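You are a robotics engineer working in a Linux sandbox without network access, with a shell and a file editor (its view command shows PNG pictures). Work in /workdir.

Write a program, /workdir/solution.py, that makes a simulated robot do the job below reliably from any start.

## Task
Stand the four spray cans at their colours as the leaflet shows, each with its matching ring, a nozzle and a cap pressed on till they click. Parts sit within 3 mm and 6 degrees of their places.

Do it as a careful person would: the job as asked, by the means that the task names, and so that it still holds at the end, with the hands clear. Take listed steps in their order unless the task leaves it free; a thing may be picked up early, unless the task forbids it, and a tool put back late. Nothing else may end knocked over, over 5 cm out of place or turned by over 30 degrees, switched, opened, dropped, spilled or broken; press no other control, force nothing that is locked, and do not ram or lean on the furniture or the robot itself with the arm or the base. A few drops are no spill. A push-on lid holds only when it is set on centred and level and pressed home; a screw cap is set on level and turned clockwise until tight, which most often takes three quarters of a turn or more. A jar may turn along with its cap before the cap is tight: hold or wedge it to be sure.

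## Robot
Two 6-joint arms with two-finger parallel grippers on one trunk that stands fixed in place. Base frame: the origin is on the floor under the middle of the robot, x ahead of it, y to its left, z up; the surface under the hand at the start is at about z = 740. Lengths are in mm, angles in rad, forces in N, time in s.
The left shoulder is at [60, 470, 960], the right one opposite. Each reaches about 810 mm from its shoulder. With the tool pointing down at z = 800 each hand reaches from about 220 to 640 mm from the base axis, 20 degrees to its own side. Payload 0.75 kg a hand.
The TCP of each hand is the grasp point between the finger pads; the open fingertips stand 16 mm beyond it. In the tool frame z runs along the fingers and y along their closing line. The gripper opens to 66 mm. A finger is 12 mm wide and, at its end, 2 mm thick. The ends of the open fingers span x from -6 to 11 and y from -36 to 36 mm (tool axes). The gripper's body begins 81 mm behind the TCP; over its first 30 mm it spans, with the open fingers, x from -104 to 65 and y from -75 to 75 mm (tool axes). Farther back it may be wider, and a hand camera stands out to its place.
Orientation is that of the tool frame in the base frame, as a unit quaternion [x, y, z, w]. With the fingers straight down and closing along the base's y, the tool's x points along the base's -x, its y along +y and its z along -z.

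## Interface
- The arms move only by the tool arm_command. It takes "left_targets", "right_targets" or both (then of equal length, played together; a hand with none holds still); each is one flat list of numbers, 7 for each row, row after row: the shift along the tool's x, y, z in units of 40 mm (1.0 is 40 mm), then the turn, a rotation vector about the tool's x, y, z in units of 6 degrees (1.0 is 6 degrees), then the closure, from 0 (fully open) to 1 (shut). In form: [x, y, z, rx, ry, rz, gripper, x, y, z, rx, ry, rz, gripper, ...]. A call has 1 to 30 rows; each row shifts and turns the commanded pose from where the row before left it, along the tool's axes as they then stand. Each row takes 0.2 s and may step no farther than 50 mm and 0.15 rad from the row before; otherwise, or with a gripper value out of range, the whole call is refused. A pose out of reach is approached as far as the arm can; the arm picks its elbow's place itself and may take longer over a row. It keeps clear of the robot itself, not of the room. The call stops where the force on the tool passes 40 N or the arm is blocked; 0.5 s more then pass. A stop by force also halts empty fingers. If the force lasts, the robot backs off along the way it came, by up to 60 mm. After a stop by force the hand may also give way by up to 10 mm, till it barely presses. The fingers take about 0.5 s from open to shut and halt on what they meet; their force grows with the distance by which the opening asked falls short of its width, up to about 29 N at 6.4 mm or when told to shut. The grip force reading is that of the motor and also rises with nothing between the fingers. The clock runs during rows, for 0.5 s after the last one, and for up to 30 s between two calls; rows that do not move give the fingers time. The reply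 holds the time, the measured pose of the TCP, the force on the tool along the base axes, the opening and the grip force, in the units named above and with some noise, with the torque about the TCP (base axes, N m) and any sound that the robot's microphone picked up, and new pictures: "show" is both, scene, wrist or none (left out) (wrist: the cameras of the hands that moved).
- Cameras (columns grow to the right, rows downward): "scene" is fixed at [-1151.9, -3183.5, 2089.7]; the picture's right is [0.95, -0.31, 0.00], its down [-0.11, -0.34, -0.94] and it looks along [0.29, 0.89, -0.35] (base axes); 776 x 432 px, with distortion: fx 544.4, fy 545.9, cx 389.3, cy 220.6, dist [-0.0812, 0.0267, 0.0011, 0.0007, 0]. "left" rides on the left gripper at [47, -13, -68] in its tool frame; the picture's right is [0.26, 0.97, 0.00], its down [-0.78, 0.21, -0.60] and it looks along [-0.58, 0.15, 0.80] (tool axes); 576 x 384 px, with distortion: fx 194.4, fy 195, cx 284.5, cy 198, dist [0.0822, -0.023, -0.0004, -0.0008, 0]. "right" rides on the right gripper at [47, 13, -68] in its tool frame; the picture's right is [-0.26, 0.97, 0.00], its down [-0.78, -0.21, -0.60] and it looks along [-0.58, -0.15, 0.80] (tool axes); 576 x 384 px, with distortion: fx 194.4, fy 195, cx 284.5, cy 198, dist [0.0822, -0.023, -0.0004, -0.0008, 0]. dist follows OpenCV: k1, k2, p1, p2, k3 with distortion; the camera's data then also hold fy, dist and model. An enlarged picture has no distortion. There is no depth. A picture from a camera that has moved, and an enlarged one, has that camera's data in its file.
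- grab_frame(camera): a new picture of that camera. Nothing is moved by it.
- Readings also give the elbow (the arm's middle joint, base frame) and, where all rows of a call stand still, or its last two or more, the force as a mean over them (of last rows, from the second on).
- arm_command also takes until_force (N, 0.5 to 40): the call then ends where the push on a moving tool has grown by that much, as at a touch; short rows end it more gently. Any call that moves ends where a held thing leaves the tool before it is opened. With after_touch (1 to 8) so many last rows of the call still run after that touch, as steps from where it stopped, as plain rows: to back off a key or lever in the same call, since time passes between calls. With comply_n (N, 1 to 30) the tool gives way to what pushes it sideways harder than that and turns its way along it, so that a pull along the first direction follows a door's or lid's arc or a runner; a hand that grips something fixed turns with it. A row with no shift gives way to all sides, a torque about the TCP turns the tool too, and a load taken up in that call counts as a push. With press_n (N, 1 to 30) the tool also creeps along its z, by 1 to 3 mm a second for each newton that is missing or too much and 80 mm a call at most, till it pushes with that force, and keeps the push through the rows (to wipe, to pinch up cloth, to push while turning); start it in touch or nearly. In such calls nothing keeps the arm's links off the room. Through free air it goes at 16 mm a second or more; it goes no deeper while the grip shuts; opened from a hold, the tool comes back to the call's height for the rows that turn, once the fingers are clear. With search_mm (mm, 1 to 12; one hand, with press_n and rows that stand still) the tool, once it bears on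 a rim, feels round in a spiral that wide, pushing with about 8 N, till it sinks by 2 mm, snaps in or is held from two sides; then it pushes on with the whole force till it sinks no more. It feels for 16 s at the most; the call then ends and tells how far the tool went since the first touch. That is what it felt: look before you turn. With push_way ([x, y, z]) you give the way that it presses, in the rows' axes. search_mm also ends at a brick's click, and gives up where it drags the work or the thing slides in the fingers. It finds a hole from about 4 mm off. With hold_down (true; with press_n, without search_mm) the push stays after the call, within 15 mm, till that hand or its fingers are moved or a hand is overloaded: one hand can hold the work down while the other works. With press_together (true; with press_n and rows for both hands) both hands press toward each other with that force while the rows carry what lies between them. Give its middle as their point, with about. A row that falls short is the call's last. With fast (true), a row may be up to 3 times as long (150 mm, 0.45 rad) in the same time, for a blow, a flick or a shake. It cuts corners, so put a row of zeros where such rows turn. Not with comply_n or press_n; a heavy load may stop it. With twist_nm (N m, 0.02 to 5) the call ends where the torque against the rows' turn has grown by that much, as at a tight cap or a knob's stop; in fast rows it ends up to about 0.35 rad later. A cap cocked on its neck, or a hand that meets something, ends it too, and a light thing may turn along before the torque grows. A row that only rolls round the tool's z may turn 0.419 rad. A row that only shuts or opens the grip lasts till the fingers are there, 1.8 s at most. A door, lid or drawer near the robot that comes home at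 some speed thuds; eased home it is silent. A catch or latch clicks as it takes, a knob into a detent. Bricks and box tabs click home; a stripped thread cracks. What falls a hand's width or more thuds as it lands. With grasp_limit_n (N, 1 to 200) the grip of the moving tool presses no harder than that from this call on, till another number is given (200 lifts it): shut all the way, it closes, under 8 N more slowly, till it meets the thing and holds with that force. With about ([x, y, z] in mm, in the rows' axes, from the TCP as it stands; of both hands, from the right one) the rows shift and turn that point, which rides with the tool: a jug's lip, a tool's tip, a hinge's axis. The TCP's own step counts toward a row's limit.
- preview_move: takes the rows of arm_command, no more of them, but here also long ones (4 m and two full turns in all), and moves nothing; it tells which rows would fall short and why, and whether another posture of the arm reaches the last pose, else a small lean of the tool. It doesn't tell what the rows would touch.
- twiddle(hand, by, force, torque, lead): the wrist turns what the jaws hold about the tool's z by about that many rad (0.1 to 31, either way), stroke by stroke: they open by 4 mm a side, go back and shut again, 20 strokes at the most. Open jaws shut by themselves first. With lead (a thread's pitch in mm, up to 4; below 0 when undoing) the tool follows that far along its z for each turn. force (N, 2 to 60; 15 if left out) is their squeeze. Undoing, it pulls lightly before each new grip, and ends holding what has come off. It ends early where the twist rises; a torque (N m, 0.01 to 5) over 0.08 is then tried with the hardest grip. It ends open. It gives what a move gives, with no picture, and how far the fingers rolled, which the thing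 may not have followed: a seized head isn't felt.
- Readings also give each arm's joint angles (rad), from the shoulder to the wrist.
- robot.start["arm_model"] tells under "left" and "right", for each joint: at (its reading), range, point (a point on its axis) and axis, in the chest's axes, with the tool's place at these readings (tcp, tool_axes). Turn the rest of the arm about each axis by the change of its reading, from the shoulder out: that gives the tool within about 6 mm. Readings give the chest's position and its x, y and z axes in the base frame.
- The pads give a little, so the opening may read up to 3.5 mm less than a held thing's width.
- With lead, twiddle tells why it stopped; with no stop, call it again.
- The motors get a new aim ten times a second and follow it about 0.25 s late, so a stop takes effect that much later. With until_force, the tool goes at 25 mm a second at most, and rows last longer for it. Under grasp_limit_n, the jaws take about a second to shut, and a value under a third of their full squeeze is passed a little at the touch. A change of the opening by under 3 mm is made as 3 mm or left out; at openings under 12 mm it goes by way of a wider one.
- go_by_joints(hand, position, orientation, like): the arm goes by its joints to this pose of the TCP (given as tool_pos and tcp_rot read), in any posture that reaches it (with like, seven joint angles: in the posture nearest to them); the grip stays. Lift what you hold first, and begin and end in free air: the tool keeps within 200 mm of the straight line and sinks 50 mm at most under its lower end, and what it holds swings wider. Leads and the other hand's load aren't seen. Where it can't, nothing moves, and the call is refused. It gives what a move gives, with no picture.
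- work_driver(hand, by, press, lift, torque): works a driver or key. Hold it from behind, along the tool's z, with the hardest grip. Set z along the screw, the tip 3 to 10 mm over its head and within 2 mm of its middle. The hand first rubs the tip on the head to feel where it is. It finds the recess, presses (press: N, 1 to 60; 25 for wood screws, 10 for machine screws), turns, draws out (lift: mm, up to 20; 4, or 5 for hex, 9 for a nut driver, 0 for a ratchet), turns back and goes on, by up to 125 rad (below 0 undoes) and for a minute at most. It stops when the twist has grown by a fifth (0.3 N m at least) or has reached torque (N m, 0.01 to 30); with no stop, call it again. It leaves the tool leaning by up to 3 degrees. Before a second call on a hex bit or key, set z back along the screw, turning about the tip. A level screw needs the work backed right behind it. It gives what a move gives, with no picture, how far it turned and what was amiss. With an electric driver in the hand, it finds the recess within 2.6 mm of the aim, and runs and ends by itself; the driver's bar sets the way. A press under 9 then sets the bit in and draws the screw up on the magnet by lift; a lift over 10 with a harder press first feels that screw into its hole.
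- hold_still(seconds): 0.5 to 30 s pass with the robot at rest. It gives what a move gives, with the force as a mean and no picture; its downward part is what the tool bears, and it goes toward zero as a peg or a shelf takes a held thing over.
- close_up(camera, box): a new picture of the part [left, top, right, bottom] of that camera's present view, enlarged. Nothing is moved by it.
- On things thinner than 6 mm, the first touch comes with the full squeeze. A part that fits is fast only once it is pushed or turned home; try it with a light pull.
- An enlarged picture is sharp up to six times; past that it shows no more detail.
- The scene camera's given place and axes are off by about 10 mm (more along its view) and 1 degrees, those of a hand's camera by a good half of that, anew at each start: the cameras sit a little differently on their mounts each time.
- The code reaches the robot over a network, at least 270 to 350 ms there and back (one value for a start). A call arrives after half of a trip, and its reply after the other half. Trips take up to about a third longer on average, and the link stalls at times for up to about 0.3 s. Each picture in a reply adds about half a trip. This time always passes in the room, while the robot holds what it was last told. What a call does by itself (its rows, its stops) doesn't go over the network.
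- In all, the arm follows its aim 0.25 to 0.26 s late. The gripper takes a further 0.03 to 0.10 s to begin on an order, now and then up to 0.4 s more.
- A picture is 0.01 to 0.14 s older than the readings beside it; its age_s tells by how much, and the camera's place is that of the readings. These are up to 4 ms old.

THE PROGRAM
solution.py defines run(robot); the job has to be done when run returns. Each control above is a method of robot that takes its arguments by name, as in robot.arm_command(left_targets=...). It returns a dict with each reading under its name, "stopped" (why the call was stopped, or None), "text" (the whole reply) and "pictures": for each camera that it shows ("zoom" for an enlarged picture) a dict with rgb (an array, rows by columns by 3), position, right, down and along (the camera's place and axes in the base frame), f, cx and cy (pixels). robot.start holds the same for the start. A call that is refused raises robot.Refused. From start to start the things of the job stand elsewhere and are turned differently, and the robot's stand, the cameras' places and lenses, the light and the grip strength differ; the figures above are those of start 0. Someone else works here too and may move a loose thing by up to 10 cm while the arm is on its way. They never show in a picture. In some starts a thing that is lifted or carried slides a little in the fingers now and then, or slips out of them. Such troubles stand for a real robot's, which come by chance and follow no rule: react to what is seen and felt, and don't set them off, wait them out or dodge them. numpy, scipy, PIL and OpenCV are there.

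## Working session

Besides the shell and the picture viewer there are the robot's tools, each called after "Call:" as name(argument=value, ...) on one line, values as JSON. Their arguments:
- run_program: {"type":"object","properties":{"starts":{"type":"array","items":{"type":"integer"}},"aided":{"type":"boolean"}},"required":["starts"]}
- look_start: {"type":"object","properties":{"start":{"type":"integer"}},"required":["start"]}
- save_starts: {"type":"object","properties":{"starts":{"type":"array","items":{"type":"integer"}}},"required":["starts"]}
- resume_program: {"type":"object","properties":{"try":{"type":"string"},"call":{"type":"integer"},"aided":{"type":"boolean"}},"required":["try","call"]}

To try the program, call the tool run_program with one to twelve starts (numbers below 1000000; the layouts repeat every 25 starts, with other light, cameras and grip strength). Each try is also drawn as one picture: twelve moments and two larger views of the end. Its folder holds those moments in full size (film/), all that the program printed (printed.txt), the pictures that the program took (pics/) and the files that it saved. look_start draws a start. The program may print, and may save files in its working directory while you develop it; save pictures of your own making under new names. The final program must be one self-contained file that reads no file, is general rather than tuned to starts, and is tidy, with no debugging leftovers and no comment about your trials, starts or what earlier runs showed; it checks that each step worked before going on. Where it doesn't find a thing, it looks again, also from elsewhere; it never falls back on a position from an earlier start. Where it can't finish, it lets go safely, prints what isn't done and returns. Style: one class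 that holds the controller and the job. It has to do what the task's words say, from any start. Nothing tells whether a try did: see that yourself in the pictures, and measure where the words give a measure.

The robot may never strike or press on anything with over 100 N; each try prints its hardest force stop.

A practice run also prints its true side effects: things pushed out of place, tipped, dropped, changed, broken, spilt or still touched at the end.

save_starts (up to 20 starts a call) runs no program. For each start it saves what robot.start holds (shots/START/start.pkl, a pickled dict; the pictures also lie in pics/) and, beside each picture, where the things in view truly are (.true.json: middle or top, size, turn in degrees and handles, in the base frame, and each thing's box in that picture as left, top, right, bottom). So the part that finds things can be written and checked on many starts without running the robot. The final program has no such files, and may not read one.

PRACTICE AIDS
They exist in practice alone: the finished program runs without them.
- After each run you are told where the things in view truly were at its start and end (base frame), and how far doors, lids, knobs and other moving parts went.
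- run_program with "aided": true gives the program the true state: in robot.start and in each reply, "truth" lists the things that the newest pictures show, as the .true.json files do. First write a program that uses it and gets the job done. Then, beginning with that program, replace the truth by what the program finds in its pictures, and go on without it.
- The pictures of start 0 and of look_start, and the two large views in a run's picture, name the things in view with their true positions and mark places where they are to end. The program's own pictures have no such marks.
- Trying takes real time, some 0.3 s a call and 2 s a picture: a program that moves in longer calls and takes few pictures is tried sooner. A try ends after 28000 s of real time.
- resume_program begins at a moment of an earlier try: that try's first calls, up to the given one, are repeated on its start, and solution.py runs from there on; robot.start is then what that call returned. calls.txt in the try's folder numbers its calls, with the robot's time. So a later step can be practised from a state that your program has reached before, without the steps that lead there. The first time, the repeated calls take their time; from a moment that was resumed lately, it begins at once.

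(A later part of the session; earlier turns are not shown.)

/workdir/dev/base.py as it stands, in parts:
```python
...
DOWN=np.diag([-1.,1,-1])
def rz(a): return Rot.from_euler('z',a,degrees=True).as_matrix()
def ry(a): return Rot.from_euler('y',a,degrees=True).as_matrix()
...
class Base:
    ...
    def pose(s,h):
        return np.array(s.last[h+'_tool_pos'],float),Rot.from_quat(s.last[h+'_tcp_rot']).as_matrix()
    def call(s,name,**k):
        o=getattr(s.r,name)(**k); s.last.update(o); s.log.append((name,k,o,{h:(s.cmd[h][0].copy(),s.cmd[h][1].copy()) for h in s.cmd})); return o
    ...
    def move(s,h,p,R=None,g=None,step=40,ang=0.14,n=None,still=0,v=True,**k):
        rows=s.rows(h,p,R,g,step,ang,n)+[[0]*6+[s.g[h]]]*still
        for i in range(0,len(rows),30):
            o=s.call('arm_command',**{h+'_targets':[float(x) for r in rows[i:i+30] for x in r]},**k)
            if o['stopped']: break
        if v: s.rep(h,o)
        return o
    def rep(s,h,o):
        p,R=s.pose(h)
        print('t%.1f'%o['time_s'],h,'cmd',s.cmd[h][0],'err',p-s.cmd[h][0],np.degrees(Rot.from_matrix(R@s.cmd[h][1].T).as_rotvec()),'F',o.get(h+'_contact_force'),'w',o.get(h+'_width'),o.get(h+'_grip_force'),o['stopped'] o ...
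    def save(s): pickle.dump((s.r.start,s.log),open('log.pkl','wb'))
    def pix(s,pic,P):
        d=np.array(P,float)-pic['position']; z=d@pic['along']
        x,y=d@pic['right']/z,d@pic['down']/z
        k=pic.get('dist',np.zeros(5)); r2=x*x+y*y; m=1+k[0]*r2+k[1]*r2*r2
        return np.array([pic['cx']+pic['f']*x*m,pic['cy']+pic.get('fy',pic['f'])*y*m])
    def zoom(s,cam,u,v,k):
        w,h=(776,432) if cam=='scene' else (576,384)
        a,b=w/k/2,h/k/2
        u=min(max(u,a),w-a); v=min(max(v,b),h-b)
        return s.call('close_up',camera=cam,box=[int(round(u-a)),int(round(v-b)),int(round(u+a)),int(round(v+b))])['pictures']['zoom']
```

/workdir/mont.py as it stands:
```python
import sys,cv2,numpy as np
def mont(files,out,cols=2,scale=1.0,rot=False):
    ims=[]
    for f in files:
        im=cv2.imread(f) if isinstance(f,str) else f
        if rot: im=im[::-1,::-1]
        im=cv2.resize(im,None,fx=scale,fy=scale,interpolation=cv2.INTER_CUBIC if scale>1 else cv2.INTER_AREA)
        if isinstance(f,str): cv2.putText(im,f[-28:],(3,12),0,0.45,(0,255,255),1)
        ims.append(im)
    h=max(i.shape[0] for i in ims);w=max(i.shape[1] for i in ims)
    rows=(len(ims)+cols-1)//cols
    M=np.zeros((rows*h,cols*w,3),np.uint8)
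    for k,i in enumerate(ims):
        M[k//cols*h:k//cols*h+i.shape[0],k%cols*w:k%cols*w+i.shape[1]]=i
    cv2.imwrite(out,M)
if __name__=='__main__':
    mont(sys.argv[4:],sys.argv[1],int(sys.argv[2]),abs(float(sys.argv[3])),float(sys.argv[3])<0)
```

View /tmp/a.png

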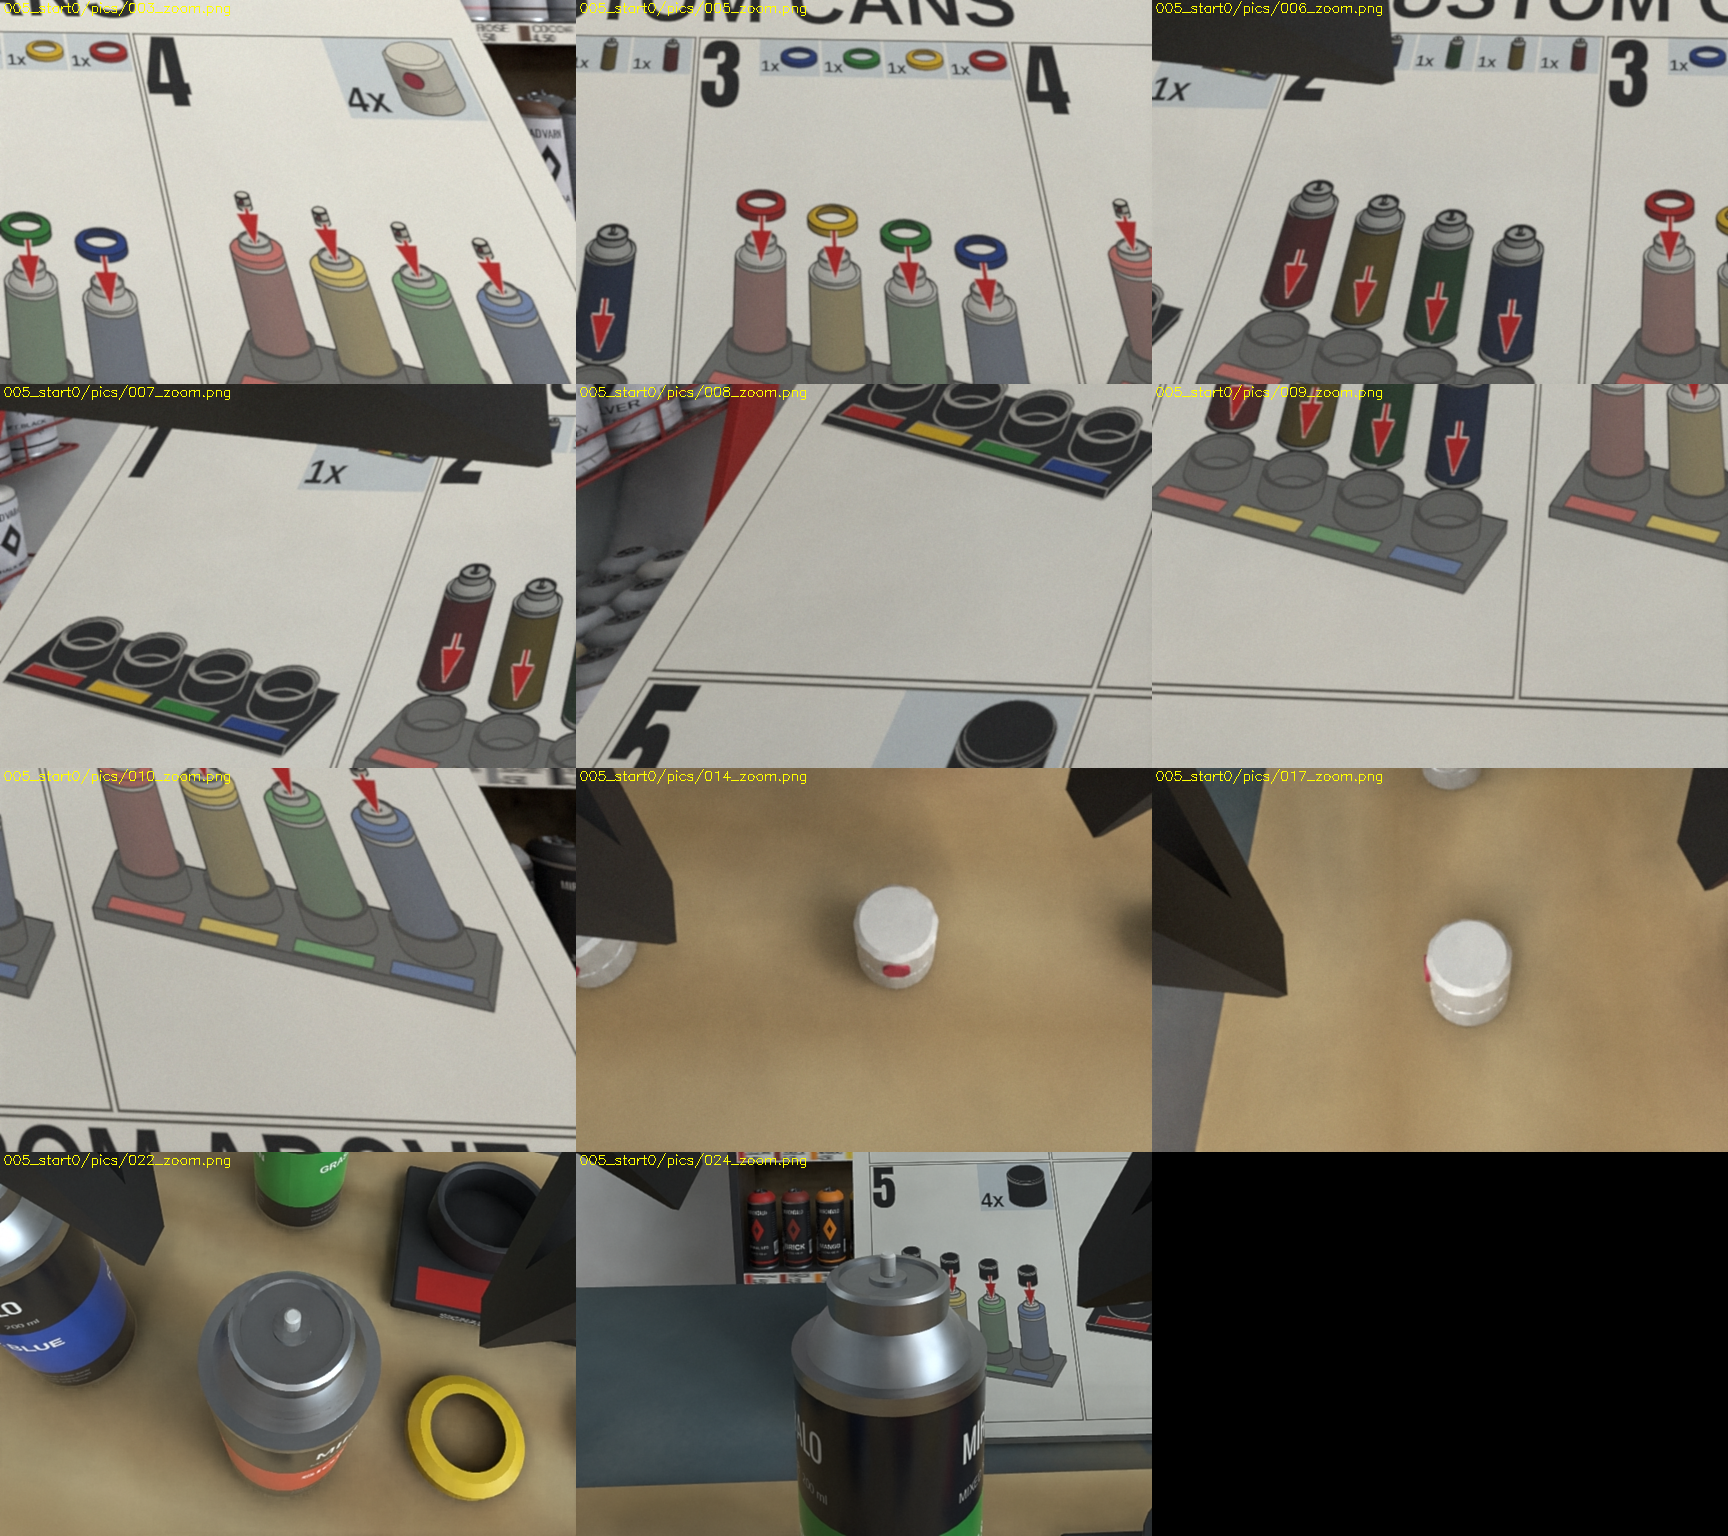

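```bash
cd /workdir; cat > dev/ex1.py <<'E'
def run(robot):
    b=Base(robot)
    sc=robot.start['pictures']['scene']
    o=b.move('left',[300,400,1050],DOWN)
    P=np.array([420,-330,1000.])
    az=np.degrees(np.arctan2(P[1]-sc['position'][1],P[0]-sc['position'][0]))
    # present side and front of right gripper to the left camera
    o=b.move('right',[400,-130,1000],rz(0)@DOWN,still=5)
    o=b.move('left',[400,130,1130],rz(-90)@ry(-53)@rz(-15)@DOWN,still=5,show='wrist')
    p=o['pictures']['left']
    b.zoom('left',*b.pix(p,[400,-130,1060]),2)
    o=b.move('right',[400,-130,1000],rz(90)@DOWN,still=5)
    b.zoom('left',*b.pix(p,[400,-130,1060]),2)
    o=b.move('right',[400,-130,1000],rz(90)@DOWN,g=1,still=5)
    b.zoom('left',*b.pix(p,[400,-130,1060]),2)
    o=b.move('left',[300,400,1050],DOWN)
    o=b.move('right',P,rz(az-90)@DOWN,g=0,still=5)
    b.zoom('scene',*b.pix(sc,P+[0,0,80]),6)
    # stiffness: press closed fingers on the board
    o=b.move('right',[400,-300,800],rz(30)@DOWN,g=1,still=5)
    for z in range(770,715,-5):
        o=b.move('right',[400,-300,z],None,still=3)
        if o['stopped']: break
    for i in range(4):
        o=b.call('hold_still',seconds=2); b.rep('right',o)
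    o=b.move('right',[400,-300,800],None,still=3)
    for i in range(4):
        o=b.call('hold_still',seconds=2); b.rep('right',o)
    b.save()
E
sed -i "s/'pictures','truth'))/'pictures','truth','left joints','right joints'))/" dev/base.py
cat dev/base.py dev/ex1.py > solution.py
```

```text
(no output)
```

Call:
run_program(starts=[0])

```text
start 0: the program ran to its end; ended at 66 s after 27 calls; force stops 1, the hardest at 42 N; side effects: none; picture: runs/006_start0/film.png
truly, at the start (base frame, mm): can stand middle [550.0, -52.0, 764.0], turned -89.0 degrees; red spray can middle [425.0, 151.0, 813.0], turned 81.0 degrees; yellow spray can middle [531.0, 386.0, 805.0], turned 2.0 degrees; green spray can middle [559.0, 176.0, 813.0], turned 90.0 degrees; blue spray can middle [445.0, 259.0, 813.0], turned -10.0 degrees; red colour ring middle [445.0, -95.0, 754.0], turned -89.0 degrees; white nozzle middle [393.0, 15.0, 755.0], turned -21.0 degrees; black safety cap middle [503.0, -277.0, 763.0], turned 88.0 degrees; yellow colour ring middle [443.0, 71.0, 754.0], turned -89.0 degrees; white nozzle middle [367.0, -25.0, 755.0], turned -89.0 degrees; black safety cap middle [503.0, -465.0, 755.0], turned 21.0 degrees; green colour ring middle [434.0, -181.0, 754.0], turned 12.0 degrees; white nozzle middle [368.0, -85.0, 755.0], turned -89.0 degrees; black safety cap middle [636.0, -305.0, 763.0], turned -48.0 degrees; blue colour ring middle [461.0, -10.0, 754.0], turned 95.0 degrees; white nozzle middle [369.0, -145.0, 755.0], turned -89.0 degrees
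truly, at the end (base frame, mm): can stand middle [550.0, -52.0, 764.0], turned -89.0 degrees; red spray can middle [425.0, 151.0, 813.0], turned 81.0 degrees; yellow spray can middle [531.0, 386.0, 805.0], turned 2.0 degrees; green spray can middle [559.0, 176.0, 813.0], turned 90.0 degrees; blue spray can middle [445.0, 259.0, 813.0], turned -10.0 degrees; red colour ring middle [445.0, -95.0, 754.0], turned -89.0 degrees; white nozzle middle [393.0, 15.0, 755.0], turned -21.0 degrees; black safety cap middle [503.0, -277.0, 763.0], turned 88.0 degrees; yellow colour ring middle [443.0, 71.0, 754.0], turned -89.0 degrees; white nozzle middle [367.0, -25.0, 755.0], turned -89.0 degrees; black safety cap middle [503.0, -465.0, 755.0], turned 21.0 degrees; green colour ring middle [434.0, -181.0, 754.0], turned 12.0 degrees; white nozzle middle [368.0, -85.0, 755.0], turned -89.0 degrees; black safety cap middle [636.0, -305.0, 763.0], turned -48.0 degrees; blue colour ring middle [461.0, -10.0, 754.0], turned 95.0 degrees; white nozzle middle [369.0, -145.0, 755.0], turned -89.0 degrees
16  1.22  0.36] F [6.0, 2.5, 1.7] w 66.0 0.2  
t30.8 right cmd [ 400. -300.  800.] err [2.8 1.5 7.1] [ 0.57 -0.8  -0.34] F [1.3, 0.0, 1.9] w 0.0 22.7  
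t32.5 right cmd [ 400. -300.  770.] err [2.5 1.5 6.5] [ 0.54 -0.69 -0.34] F [1.5, 0.8, 2.7] w 0.0 23.0  
t34.1 right cmd [ 400. -300.  765.] err [1.5 1.3 5.8] [ 0.51 -0.58 -0.2 ] F [0.1, -0.1, 2.1] w 0.0 23.3  
t35.8 right cmd [ 400. -300.  760.] err [1.5 1.3 5.9] [ 0.51 -0.58 -0.2 ] F [1.1, 0.1, 2.3] w 0.0 23.4  
t37.5 right cmd [ 400. -300.  755.] err [1.8 1.3 9.3] [ 0.54 -0.69 -0.2 ] F [-4.9, -3.8, 16.8] w 0.0 22.2  
t39.2 right cmd [ 400. -300.  750.] err [ 2.   1.3 14.2] [ 0.54 -0.69 -0.2 ] F [-11.8, -6.9, 30.0] w 0.0 22.4  
t40.6 right cmd [ 400. -300.  745.] err [ 1.6  2.4 19.5] [ 0.68 -0.77 -0.2 ] F [2.3, 2.5, 1.9] w 0.0 0.1 stopped in row 3 (right hand): the force on the tool passed its limit at 42 N (the readings are from after the stop); the commanded pose is now the measured one ['stops so far: 1, the hardest at 42 N', 'stopped in row 3 (right hand): the force on the tool passed its limit at 42 N (the readings are from after the stop); the commanded pose is now the measured one']
t43.5 right cmd [ 400. -300.  745.] err [ 1.7  1.6 19.5] [ 0.68 -0.77 -0.34] F [-2.0, -0.5, 1.8] w 0.0 0.0  ['stops so far: 1, the hardest at 42 N']
t46.3 right cmd [ 400. -300.  745.] err [ 2.   1.6 19.7] [ 0.65 -0.66 -0.34] F [-1.1, -1.2, 1.2] w 0.0 0.2  ['stops so far: 1, the hardest at 42 N']
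t49.2 right cmd [ 400. -300.  745.] err [ 2.2  1.7 19.8] [ 0.65 -0.66 -0.34] F [-1.5, -0.4, 0.0] w 0.0 0.1  ['stops so far: 1, the hardest at 42 N']
t52.0 right cmd [ 400. -300.  745.] err [ 2.5  1.8 19.8] [ 0.65 -0.66 -0.34] F [-2.0, -0.7, 0.5] w 0.0 0.0  ['stops so far: 1, the hardest at 42 N']
t53.9 right cmd [ 400. -300.  800.] err [-4.9 -2.2  9.7] [-0.07  0.69 -0.34] F [-0.2, -0.3, -4.1] w 0.0 0.0  ['stops so far: 1, the hardest at 42 N']
t56.8 right cmd [ 400. -300.  800.] err [-4.  -2.  10.7] [-0.04  0.58 -0.34] F [0.0, -0.6, -3.4] w 0.0 0.2  ['stops so far: 1, the hardest at 42 N']
t59.6 right cmd [ 400. -300.  800.] err [-3.5 -1.9 11.2] [ 0.1   0.5  -0.34] F [0.2, -0.3, -3.5] w 0.0 0.0  ['stops so far: 1, the hardest at 42 N']
t62.5 right cmd [ 400. -300.  800.] err [-3.  -1.6 11.8] [ 0.13  0.39 -0.2 ] F [1.5, 0.3, -3.1] w 0.0 0.0  ['stops so far: 1, the hardest at 42 N']
t65.4 right cmd [ 400. -300.  800.] err [-2.6 -1.3 12.6] [ 0.16  0.28 -0.2 ] F [1.7, -0.7, -1.9] w 0.0 0.0  ['stops so far: 1, the hardest at 42 N']
```

```bash
cd /workdir; P=runs/006_start0/pics; Z=($P/*zoom.png); echo ${Z[@]}; python3 - <<'E'
import glob,cv2
from mont import mont
Z=sorted(glob.glob('runs/006_start0/pics/*zoom.png'))
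ims=[cv2.imread(z)[::-1,::-1] for z in Z[:3]]+[cv2.imread(Z[3])]
ims=[(255*(i/255.)**0.6).astype('uint8') for i in ims]
mont(ims,'/tmp/a.png',2,1.1)
E
head -c 1200 runs/006_start0/printed.txt
```

```text
runs/006_start0/pics/005_zoom.png runs/006_start0/pics/007_zoom.png runs/006_start0/pics/010_zoom.png runs/006_start0/pics/014_zoom.png
t2.1 left cmd [ 300.  400. 1050.] err [ 5.6 -0.2 -1.6] [-0.34  0.46 -0.11] F [4.9, -1.0, 1.5] w 66.0 0.0  
t4.6 right cmd [ 400. -130. 1000.] err [-0.8 -1.3 -0.1] [-0.23  0.23 -0.11] F [-6.4, -4.9, -2.7] w 66.0 0.1  
t9.5 left cmd [ 400.  130. 1130.] err [-0.1  4.6  1.6] [ 0.   -0.29  0.63] F [-4.3, 2.4, -1.9] w 66.0 0.0  
t14.5 right cmd [ 400. -130. 1000.] err [ 0.1 -0.3  0.4] [ 0.08  0.08 -0.32] F [-1.3, -0.2, 0.8] w 66.0 0.0  
t17.5 right cmd [ 400. -130. 1000.] err [ 0.  -0.3  0.2] [ 0.    0.16 -0.16] F [0.3, 0.2, 0.6] w 0.0 20.2  
t21.9 left cmd [ 300.  400. 1050.] err [-0.7 -2.3 -1.5] [-0.69  0.11 -0.23] F [4.3, -2.3, 1.1] w 66.0 0.0  
t26.8 right cmd [ 420. -330. 1000.] err [ 1.4  0.5 -5.6] [-0.16  1.22  0.36] F [6.0, 2.5, 1.7] w 66.0 0.2  
t30.8 right cmd [ 400. -300.  800.] err [2.8 1.5 7.1] [ 0.57 -0.8  -0.34] F [1.3, 0.0, 1.9] w 0.0 22.7  
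t32.5 right cmd [ 400. -300.  770.] err [2.5 1.5 6.5] [ 0.54 -0.69 -0.34] F [1.5, 0.8, 2.7] w 0.0 23.0  
t34.1 right cmd [ 400. -300.  765.] err [1.5 1.3 5.8] [ 0.51 -0.58 -0.2 ] F [0.1, -0.1, 2.1] w 0.0 23.3  
t35.8 right cmd [ 400. -300.  760.] err [1.5 1.3 5.9] [ 0.51 -0.58 -0.2 ] F [1.1, 0.1, 2.3] w 0.0 23.4  
t37.5 right cmd [ 40
```

View /tmp/a.png

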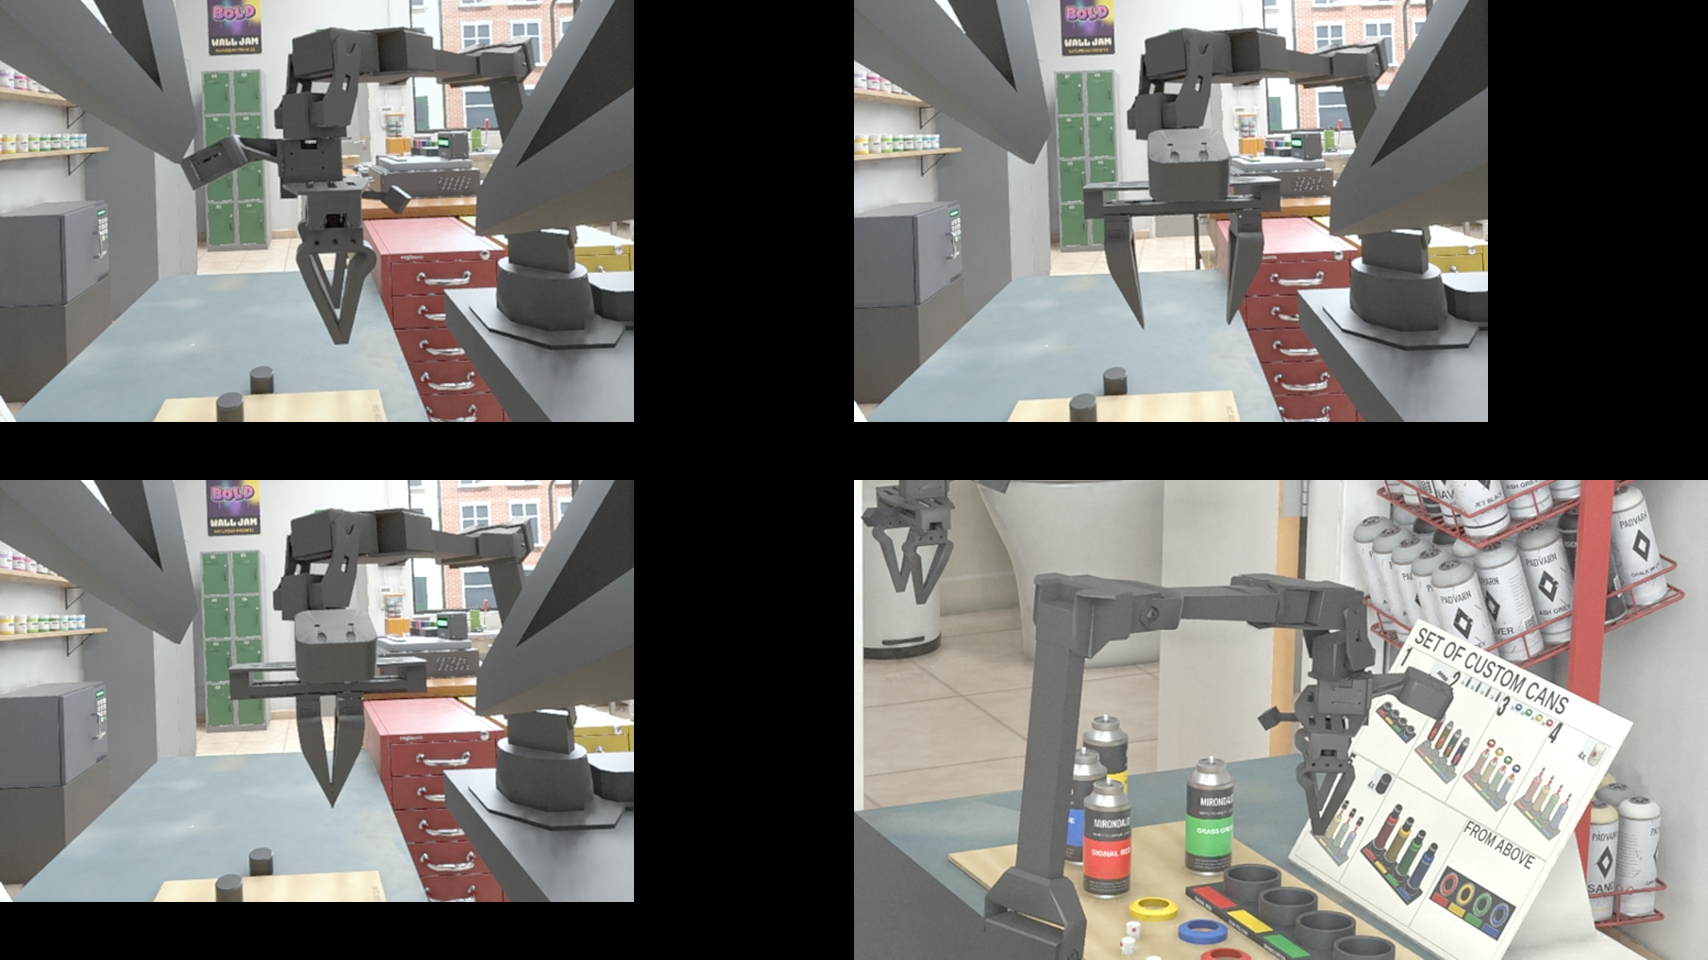

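```bash
cd /workdir; cat > dev/kin.py <<'E'
import numpy as np
from scipy.spatial.transform import Rotation as Rot
def Rz(a): c,s=np.cos(a),np.sin(a); return np.array([[c,-s,0],[s,c,0],[0,0,1.]])
def Ry(a): c,s=np.cos(a),np.sin(a); return np.array([[c,0,s],[0,1.,0],[-s,0,c]])
def Rx(a): c,s=np.cos(a),np.sin(a); return np.array([[1.,0,0],[0,c,-s],[0,s,c]])
SH={'left':np.array([60,470,960.]),'right':np.array([60,-470,960.])}
UP=np.array([59.55,0,300.]); FORE=300.0; HAND=199.7
def fk(h,a):
    R=Rz(a[0])@Ry(a[1]); p=SH[h]+R@UP
    R=R@Ry(a[2]); p=p+R[:,2]*FORE
    R=R@Rz(a[3])@Ry(a[4])@Rz(a[5])
    return p+R[:,2]*HAND,R
def ik(h,p,R):
    w=np.asarray(p)-R[:,2]*HAND-SH[h]
    a0=np.arctan2(w[1],w[0]); r=np.hypot(w[0],w[1]); d=np.linalg.norm(w); L=np.linalg.norm(UP); off=np.arctan2(UP[0],UP[2])
    c=(d*d-L*L-FORE**2)/(2*L*FORE)
    if c>1: return None
    b=np.arccos(c); a1=np.arctan2(r,w[2])-np.arctan2(FORE*np.sin(b),L+FORE*c)-off; a2=b+off
    M=(Rz(a0)@Ry(a1+a2)).T@R
    return np.array([a0,a1,a2,np.arctan2(M[1,2],M[0,2]),np.arccos(np.clip(M[2,2],-1,1)),np.arctan2(M[2,1],-M[2,0])])
def joints(h,q):
    s=-1 if h=='left' else 1
    return np.array([s*q[0],q[1],q[3],s*q[4],q[5],s*q[6]])
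def toolR(az,tilt,roll=0):
    return Rz(np.radians(az))@Ry(np.radians(180-tilt))@Rz(np.radians(roll))
E
python3 - <<'E'
import sys,pickle; sys.path.insert(0,'dev')
from kin import *
np.set_printoptions(precision=2,suppress=True,linewidth=200)
for r in ['004','005']:
  st,log=pickle.load(open(f'runs/{r}_start0/log.pkl','rb'))
  prev={h:joints(h,st[h+'_joint angles']) for h in SH}
  for n,k,o,cmd in log:
    if n!='arm_command': continue
    h='left' if 'left_targets' in k else 'right'
    p=np.array(o[h+'_tool_pos']);R=Rot.from_quat(o[h+'_tcp_rot']).as_matrix()
    a=joints(h,o[h+'_joint angles']); ac=ik(h,*cmd[h])
    print(h[0],'fk-err',fk(h,a)[0]-p,'move',np.degrees(a-prev[h]),'lag',np.degrees(ac-ik(h,p,R)))
    prev[h]=a
E
```

```text
l fk-err [-0.07  0.2   0.37] move [ 35.64 -32.31  30.94  -0.4    1.15  35.58] lag [-0.68 -1.26  0.79  0.45  0.11 -0.81]
r fk-err [ 0.47 -0.33  0.16] move [ 14.95  25.9  -26.18 -25.1  -15.81   4.81] lag [ 0.12  0.84 -1.66 -0.5   0.01 -0.13]
r fk-err [-0.31  0.37  0.6 ] move [ -2.98   9.57   0.97 -12.38 -15.7    8.08] lag [-0.47  0.54  0.18 -0.24 -1.   -0.02]
r fk-err [-0.11 -0.28 -0.36] move [-0.11  0.23  0.23 -0.34 -0.57  0.23] lag [-0.37  0.38  0.02 -0.04 -0.4  -0.31]
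r fk-err [-0.5   0.21  0.34] move [-0.97  2.58 -0.8  37.13 17.99 -2.12] lag [-0.05  0.35  0.59  0.7   0.05 -0.01]
r fk-err [-0.43  0.17 -0.14] move [0.   0.11 0.11 0.17 0.   0.  ] lag [-0.05  0.34  0.37  0.52  0.13 -0.08]
r fk-err [-0.66 -0.06 -0.04] move [0.   0.   0.06 0.   0.11 0.  ] lag [-0.08  0.32  0.32  0.59  0.11 -0.12]
r fk-err [-0.26  0.14  0.36] move [0. 0. 0. 0. 0. 0.] lag [-0.06  0.34  0.22  0.5   0.13 -0.08]
r fk-err [-0.16  0.34  0.66] move [0. 0. 0. 0. 0. 0.] lag [-0.08  0.29  0.24  0.57  0.06 -0.13]
r fk-err [-0.34  0.46 -0.03] move [0.   0.11 0.   0.   0.11 0.  ] lag [-0.1   0.36  0.03  0.46 -0.03 -0.11]
r fk-err [ 0.26 -0.74 -0.46] move [-0.23  0.17  0.    0.23  0.17 -0.11] lag [-0.13  0.33 -0.14  0.35 -0.06 -0.22]
r fk-err [-0.58 -0.15 -0.08] move [ 0.    0.23 -0.29  0.11  0.11 -0.11] lag [-0.14  0.25 -0.22  0.35  0.09 -0.24]
r fk-err [-0.27  0.37  0.12] move [-0.06  0.17 -0.4   0.    0.11 -0.06] lag [-0.16  0.27 -0.2   0.35  0.06 -0.25]
l fk-err [-0.07  0.2   0.37] move [ 35.64 -32.31  30.94  -0.4    1.15  35.58] lag [-0.68 -1.26  0.79  0.45  0.11 -0.81]
r fk-err [-0.09  0.05  0.13] move [  7.91  44.29 -43.49 -59.07 -36.38  17.07] lag [-0.17 -0.35  1.56 -2.01 -1.2   2.14]
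r fk-err [ 0.04 -0.04 -0.  ] move [ 3.09 -4.81 -8.59 58.38 50.08 -6.3 ] lag [-0.27 -2.56  1.14  0.83 -0.13  0.11]
r fk-err [ 0.27 -0.04  0.14] move [ -0.63  -5.21  45.78   0.57 -42.69 -15.07] lag [ 0.37  0.87  0.38  0.08 -0.84  0.26]
r fk-err [-0.23  0.03 -0.05] move [  0.29   0.52   0.23  -0.17  -0.57 -84.28] lag [ 0.13  0.39  0.12  0.28 -0.17 -0.53]
r fk-err [ 0.02 -0.14  0.38] move [-12.2  -24.12   1.38   0.29  24.58  86.34] lag [-0.25 -1.14 -1.03  0.03  0.53  0.43]
l fk-err [-0.32 -0.24  0.07] move [-25.32  44.12 -46.12   0.11   1.49 -25.5 ] lag [-0.28  1.22 -1.21  0.26  0.22 -0.28]
l fk-err [-0.09 -0.42  0.18] move [ -0.29   3.5   10.49   0.   -14.38  -0.29] lag [ 0.03  0.55  1.05  0.2  -1.13  0.1 ]
l fk-err [-0.05 -0.15  0.38] move [ -3.32  -6.82  22.75  52.6  -36.55 -24.98] lag [-0.06 -1.34  0.66  1.7  -0.38 -1.02]
```

```bash
cd /workdir; cat > dev/ex2.py <<'E'
def run(robot):
    b=Base(robot)
    rng=np.random.default_rng(1)
    def park(h):
        s=1 if h=='left' else -1
        b.move(h,b.cmd[h][0]*[1,1,0]+[0,0,1050],None,v=False)
        b.move(h,[330,s*470,1050],toolR(0,10),v=False)
    st=[t for t in robot.start['truth'] if t['name']=='can stand']
    sx,sy=st[0]['centre'][:2] if st else (520,0)
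    park('left');park('right')
    for h in('left','right'):
        s=1 if h=='left' else -1
        n=0
        while n<26:
            P=np.array([sx+rng.uniform(-230,20),sy+rng.uniform(-200,200)+s*60,rng.uniform(940,1020)])
            if P[1]<sy+20 and h=='right' and P[0]<sx-40 and rng.random()<.6: P[2]=rng.uniform(830,900)
            d=P-SH[h]; az=np.degrees(np.arctan2(d[1],d[0]))
            tilt=rng.uniform(-10,45)
            R=toolR(az+rng.uniform(-25,25),tilt,0)@Rz(np.radians(rng.uniform(-15,15)-az*rng.uniform(0,1)*(-1)*max(0,1-tilt/30)))
            a=ik(h,P,R)
            if a is None or a[2]<0.6 or a[4]<0.3: continue
            if b.cmd[h][0][2]<940: b.move(h,b.cmd[h][0]*[1,1,0]+[0,0,960],None,v=False)
            if P[2]<940: b.move(h,[P[0],P[1],960],R,v=False)
            b.move(h,P,R,still=6,v=False)
            b.call('grab_frame',camera=h)
            n+=1
        b.move(h,b.cmd[h][0]*[1,1,0]+[0,0,1000],None,v=False)
        # fingers against the leaflet / board
        b.move(h,[sx-130,sy+s*30,960],toolR(-s*45,10),still=3,v=False)
        for g in (0,0.25,0.5,0.75,1,0):
            b.move(h,b.cmd[h][0],None,g=g,still=4,v=False); b.call('grab_frame',camera=h)
        if h=='right':
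            P=np.array([sx-50,sy-60,960.]); R=toolR(40,35); b.move(h,P,R,still=8,v=False)
            a0=ik(h,P,R)
            for j in range(6):
                for d in (3,3.3,3.6,3.3,3.0,2.5,2.0,0):
                    a=a0.copy(); a[j]+=np.radians(d); p,R=fk(h,a)
                    o=b.move(h,p,R,n=1,v=False); m1=np.degrees(ik(h,*b.pose(h))-a0); t1=o['time_s']
                    o=b.call('hold_still',seconds=1); m2=np.degrees(ik(h,*b.pose(h))-a0)
                    print(j,d,m1,m2[j].round(2),round(o['time_s']-t1,1))
        park(h)
    b.save()
E
cat dev/base.py dev/kin.py dev/ex2.py > solution.py
```

```text
(no output)
```

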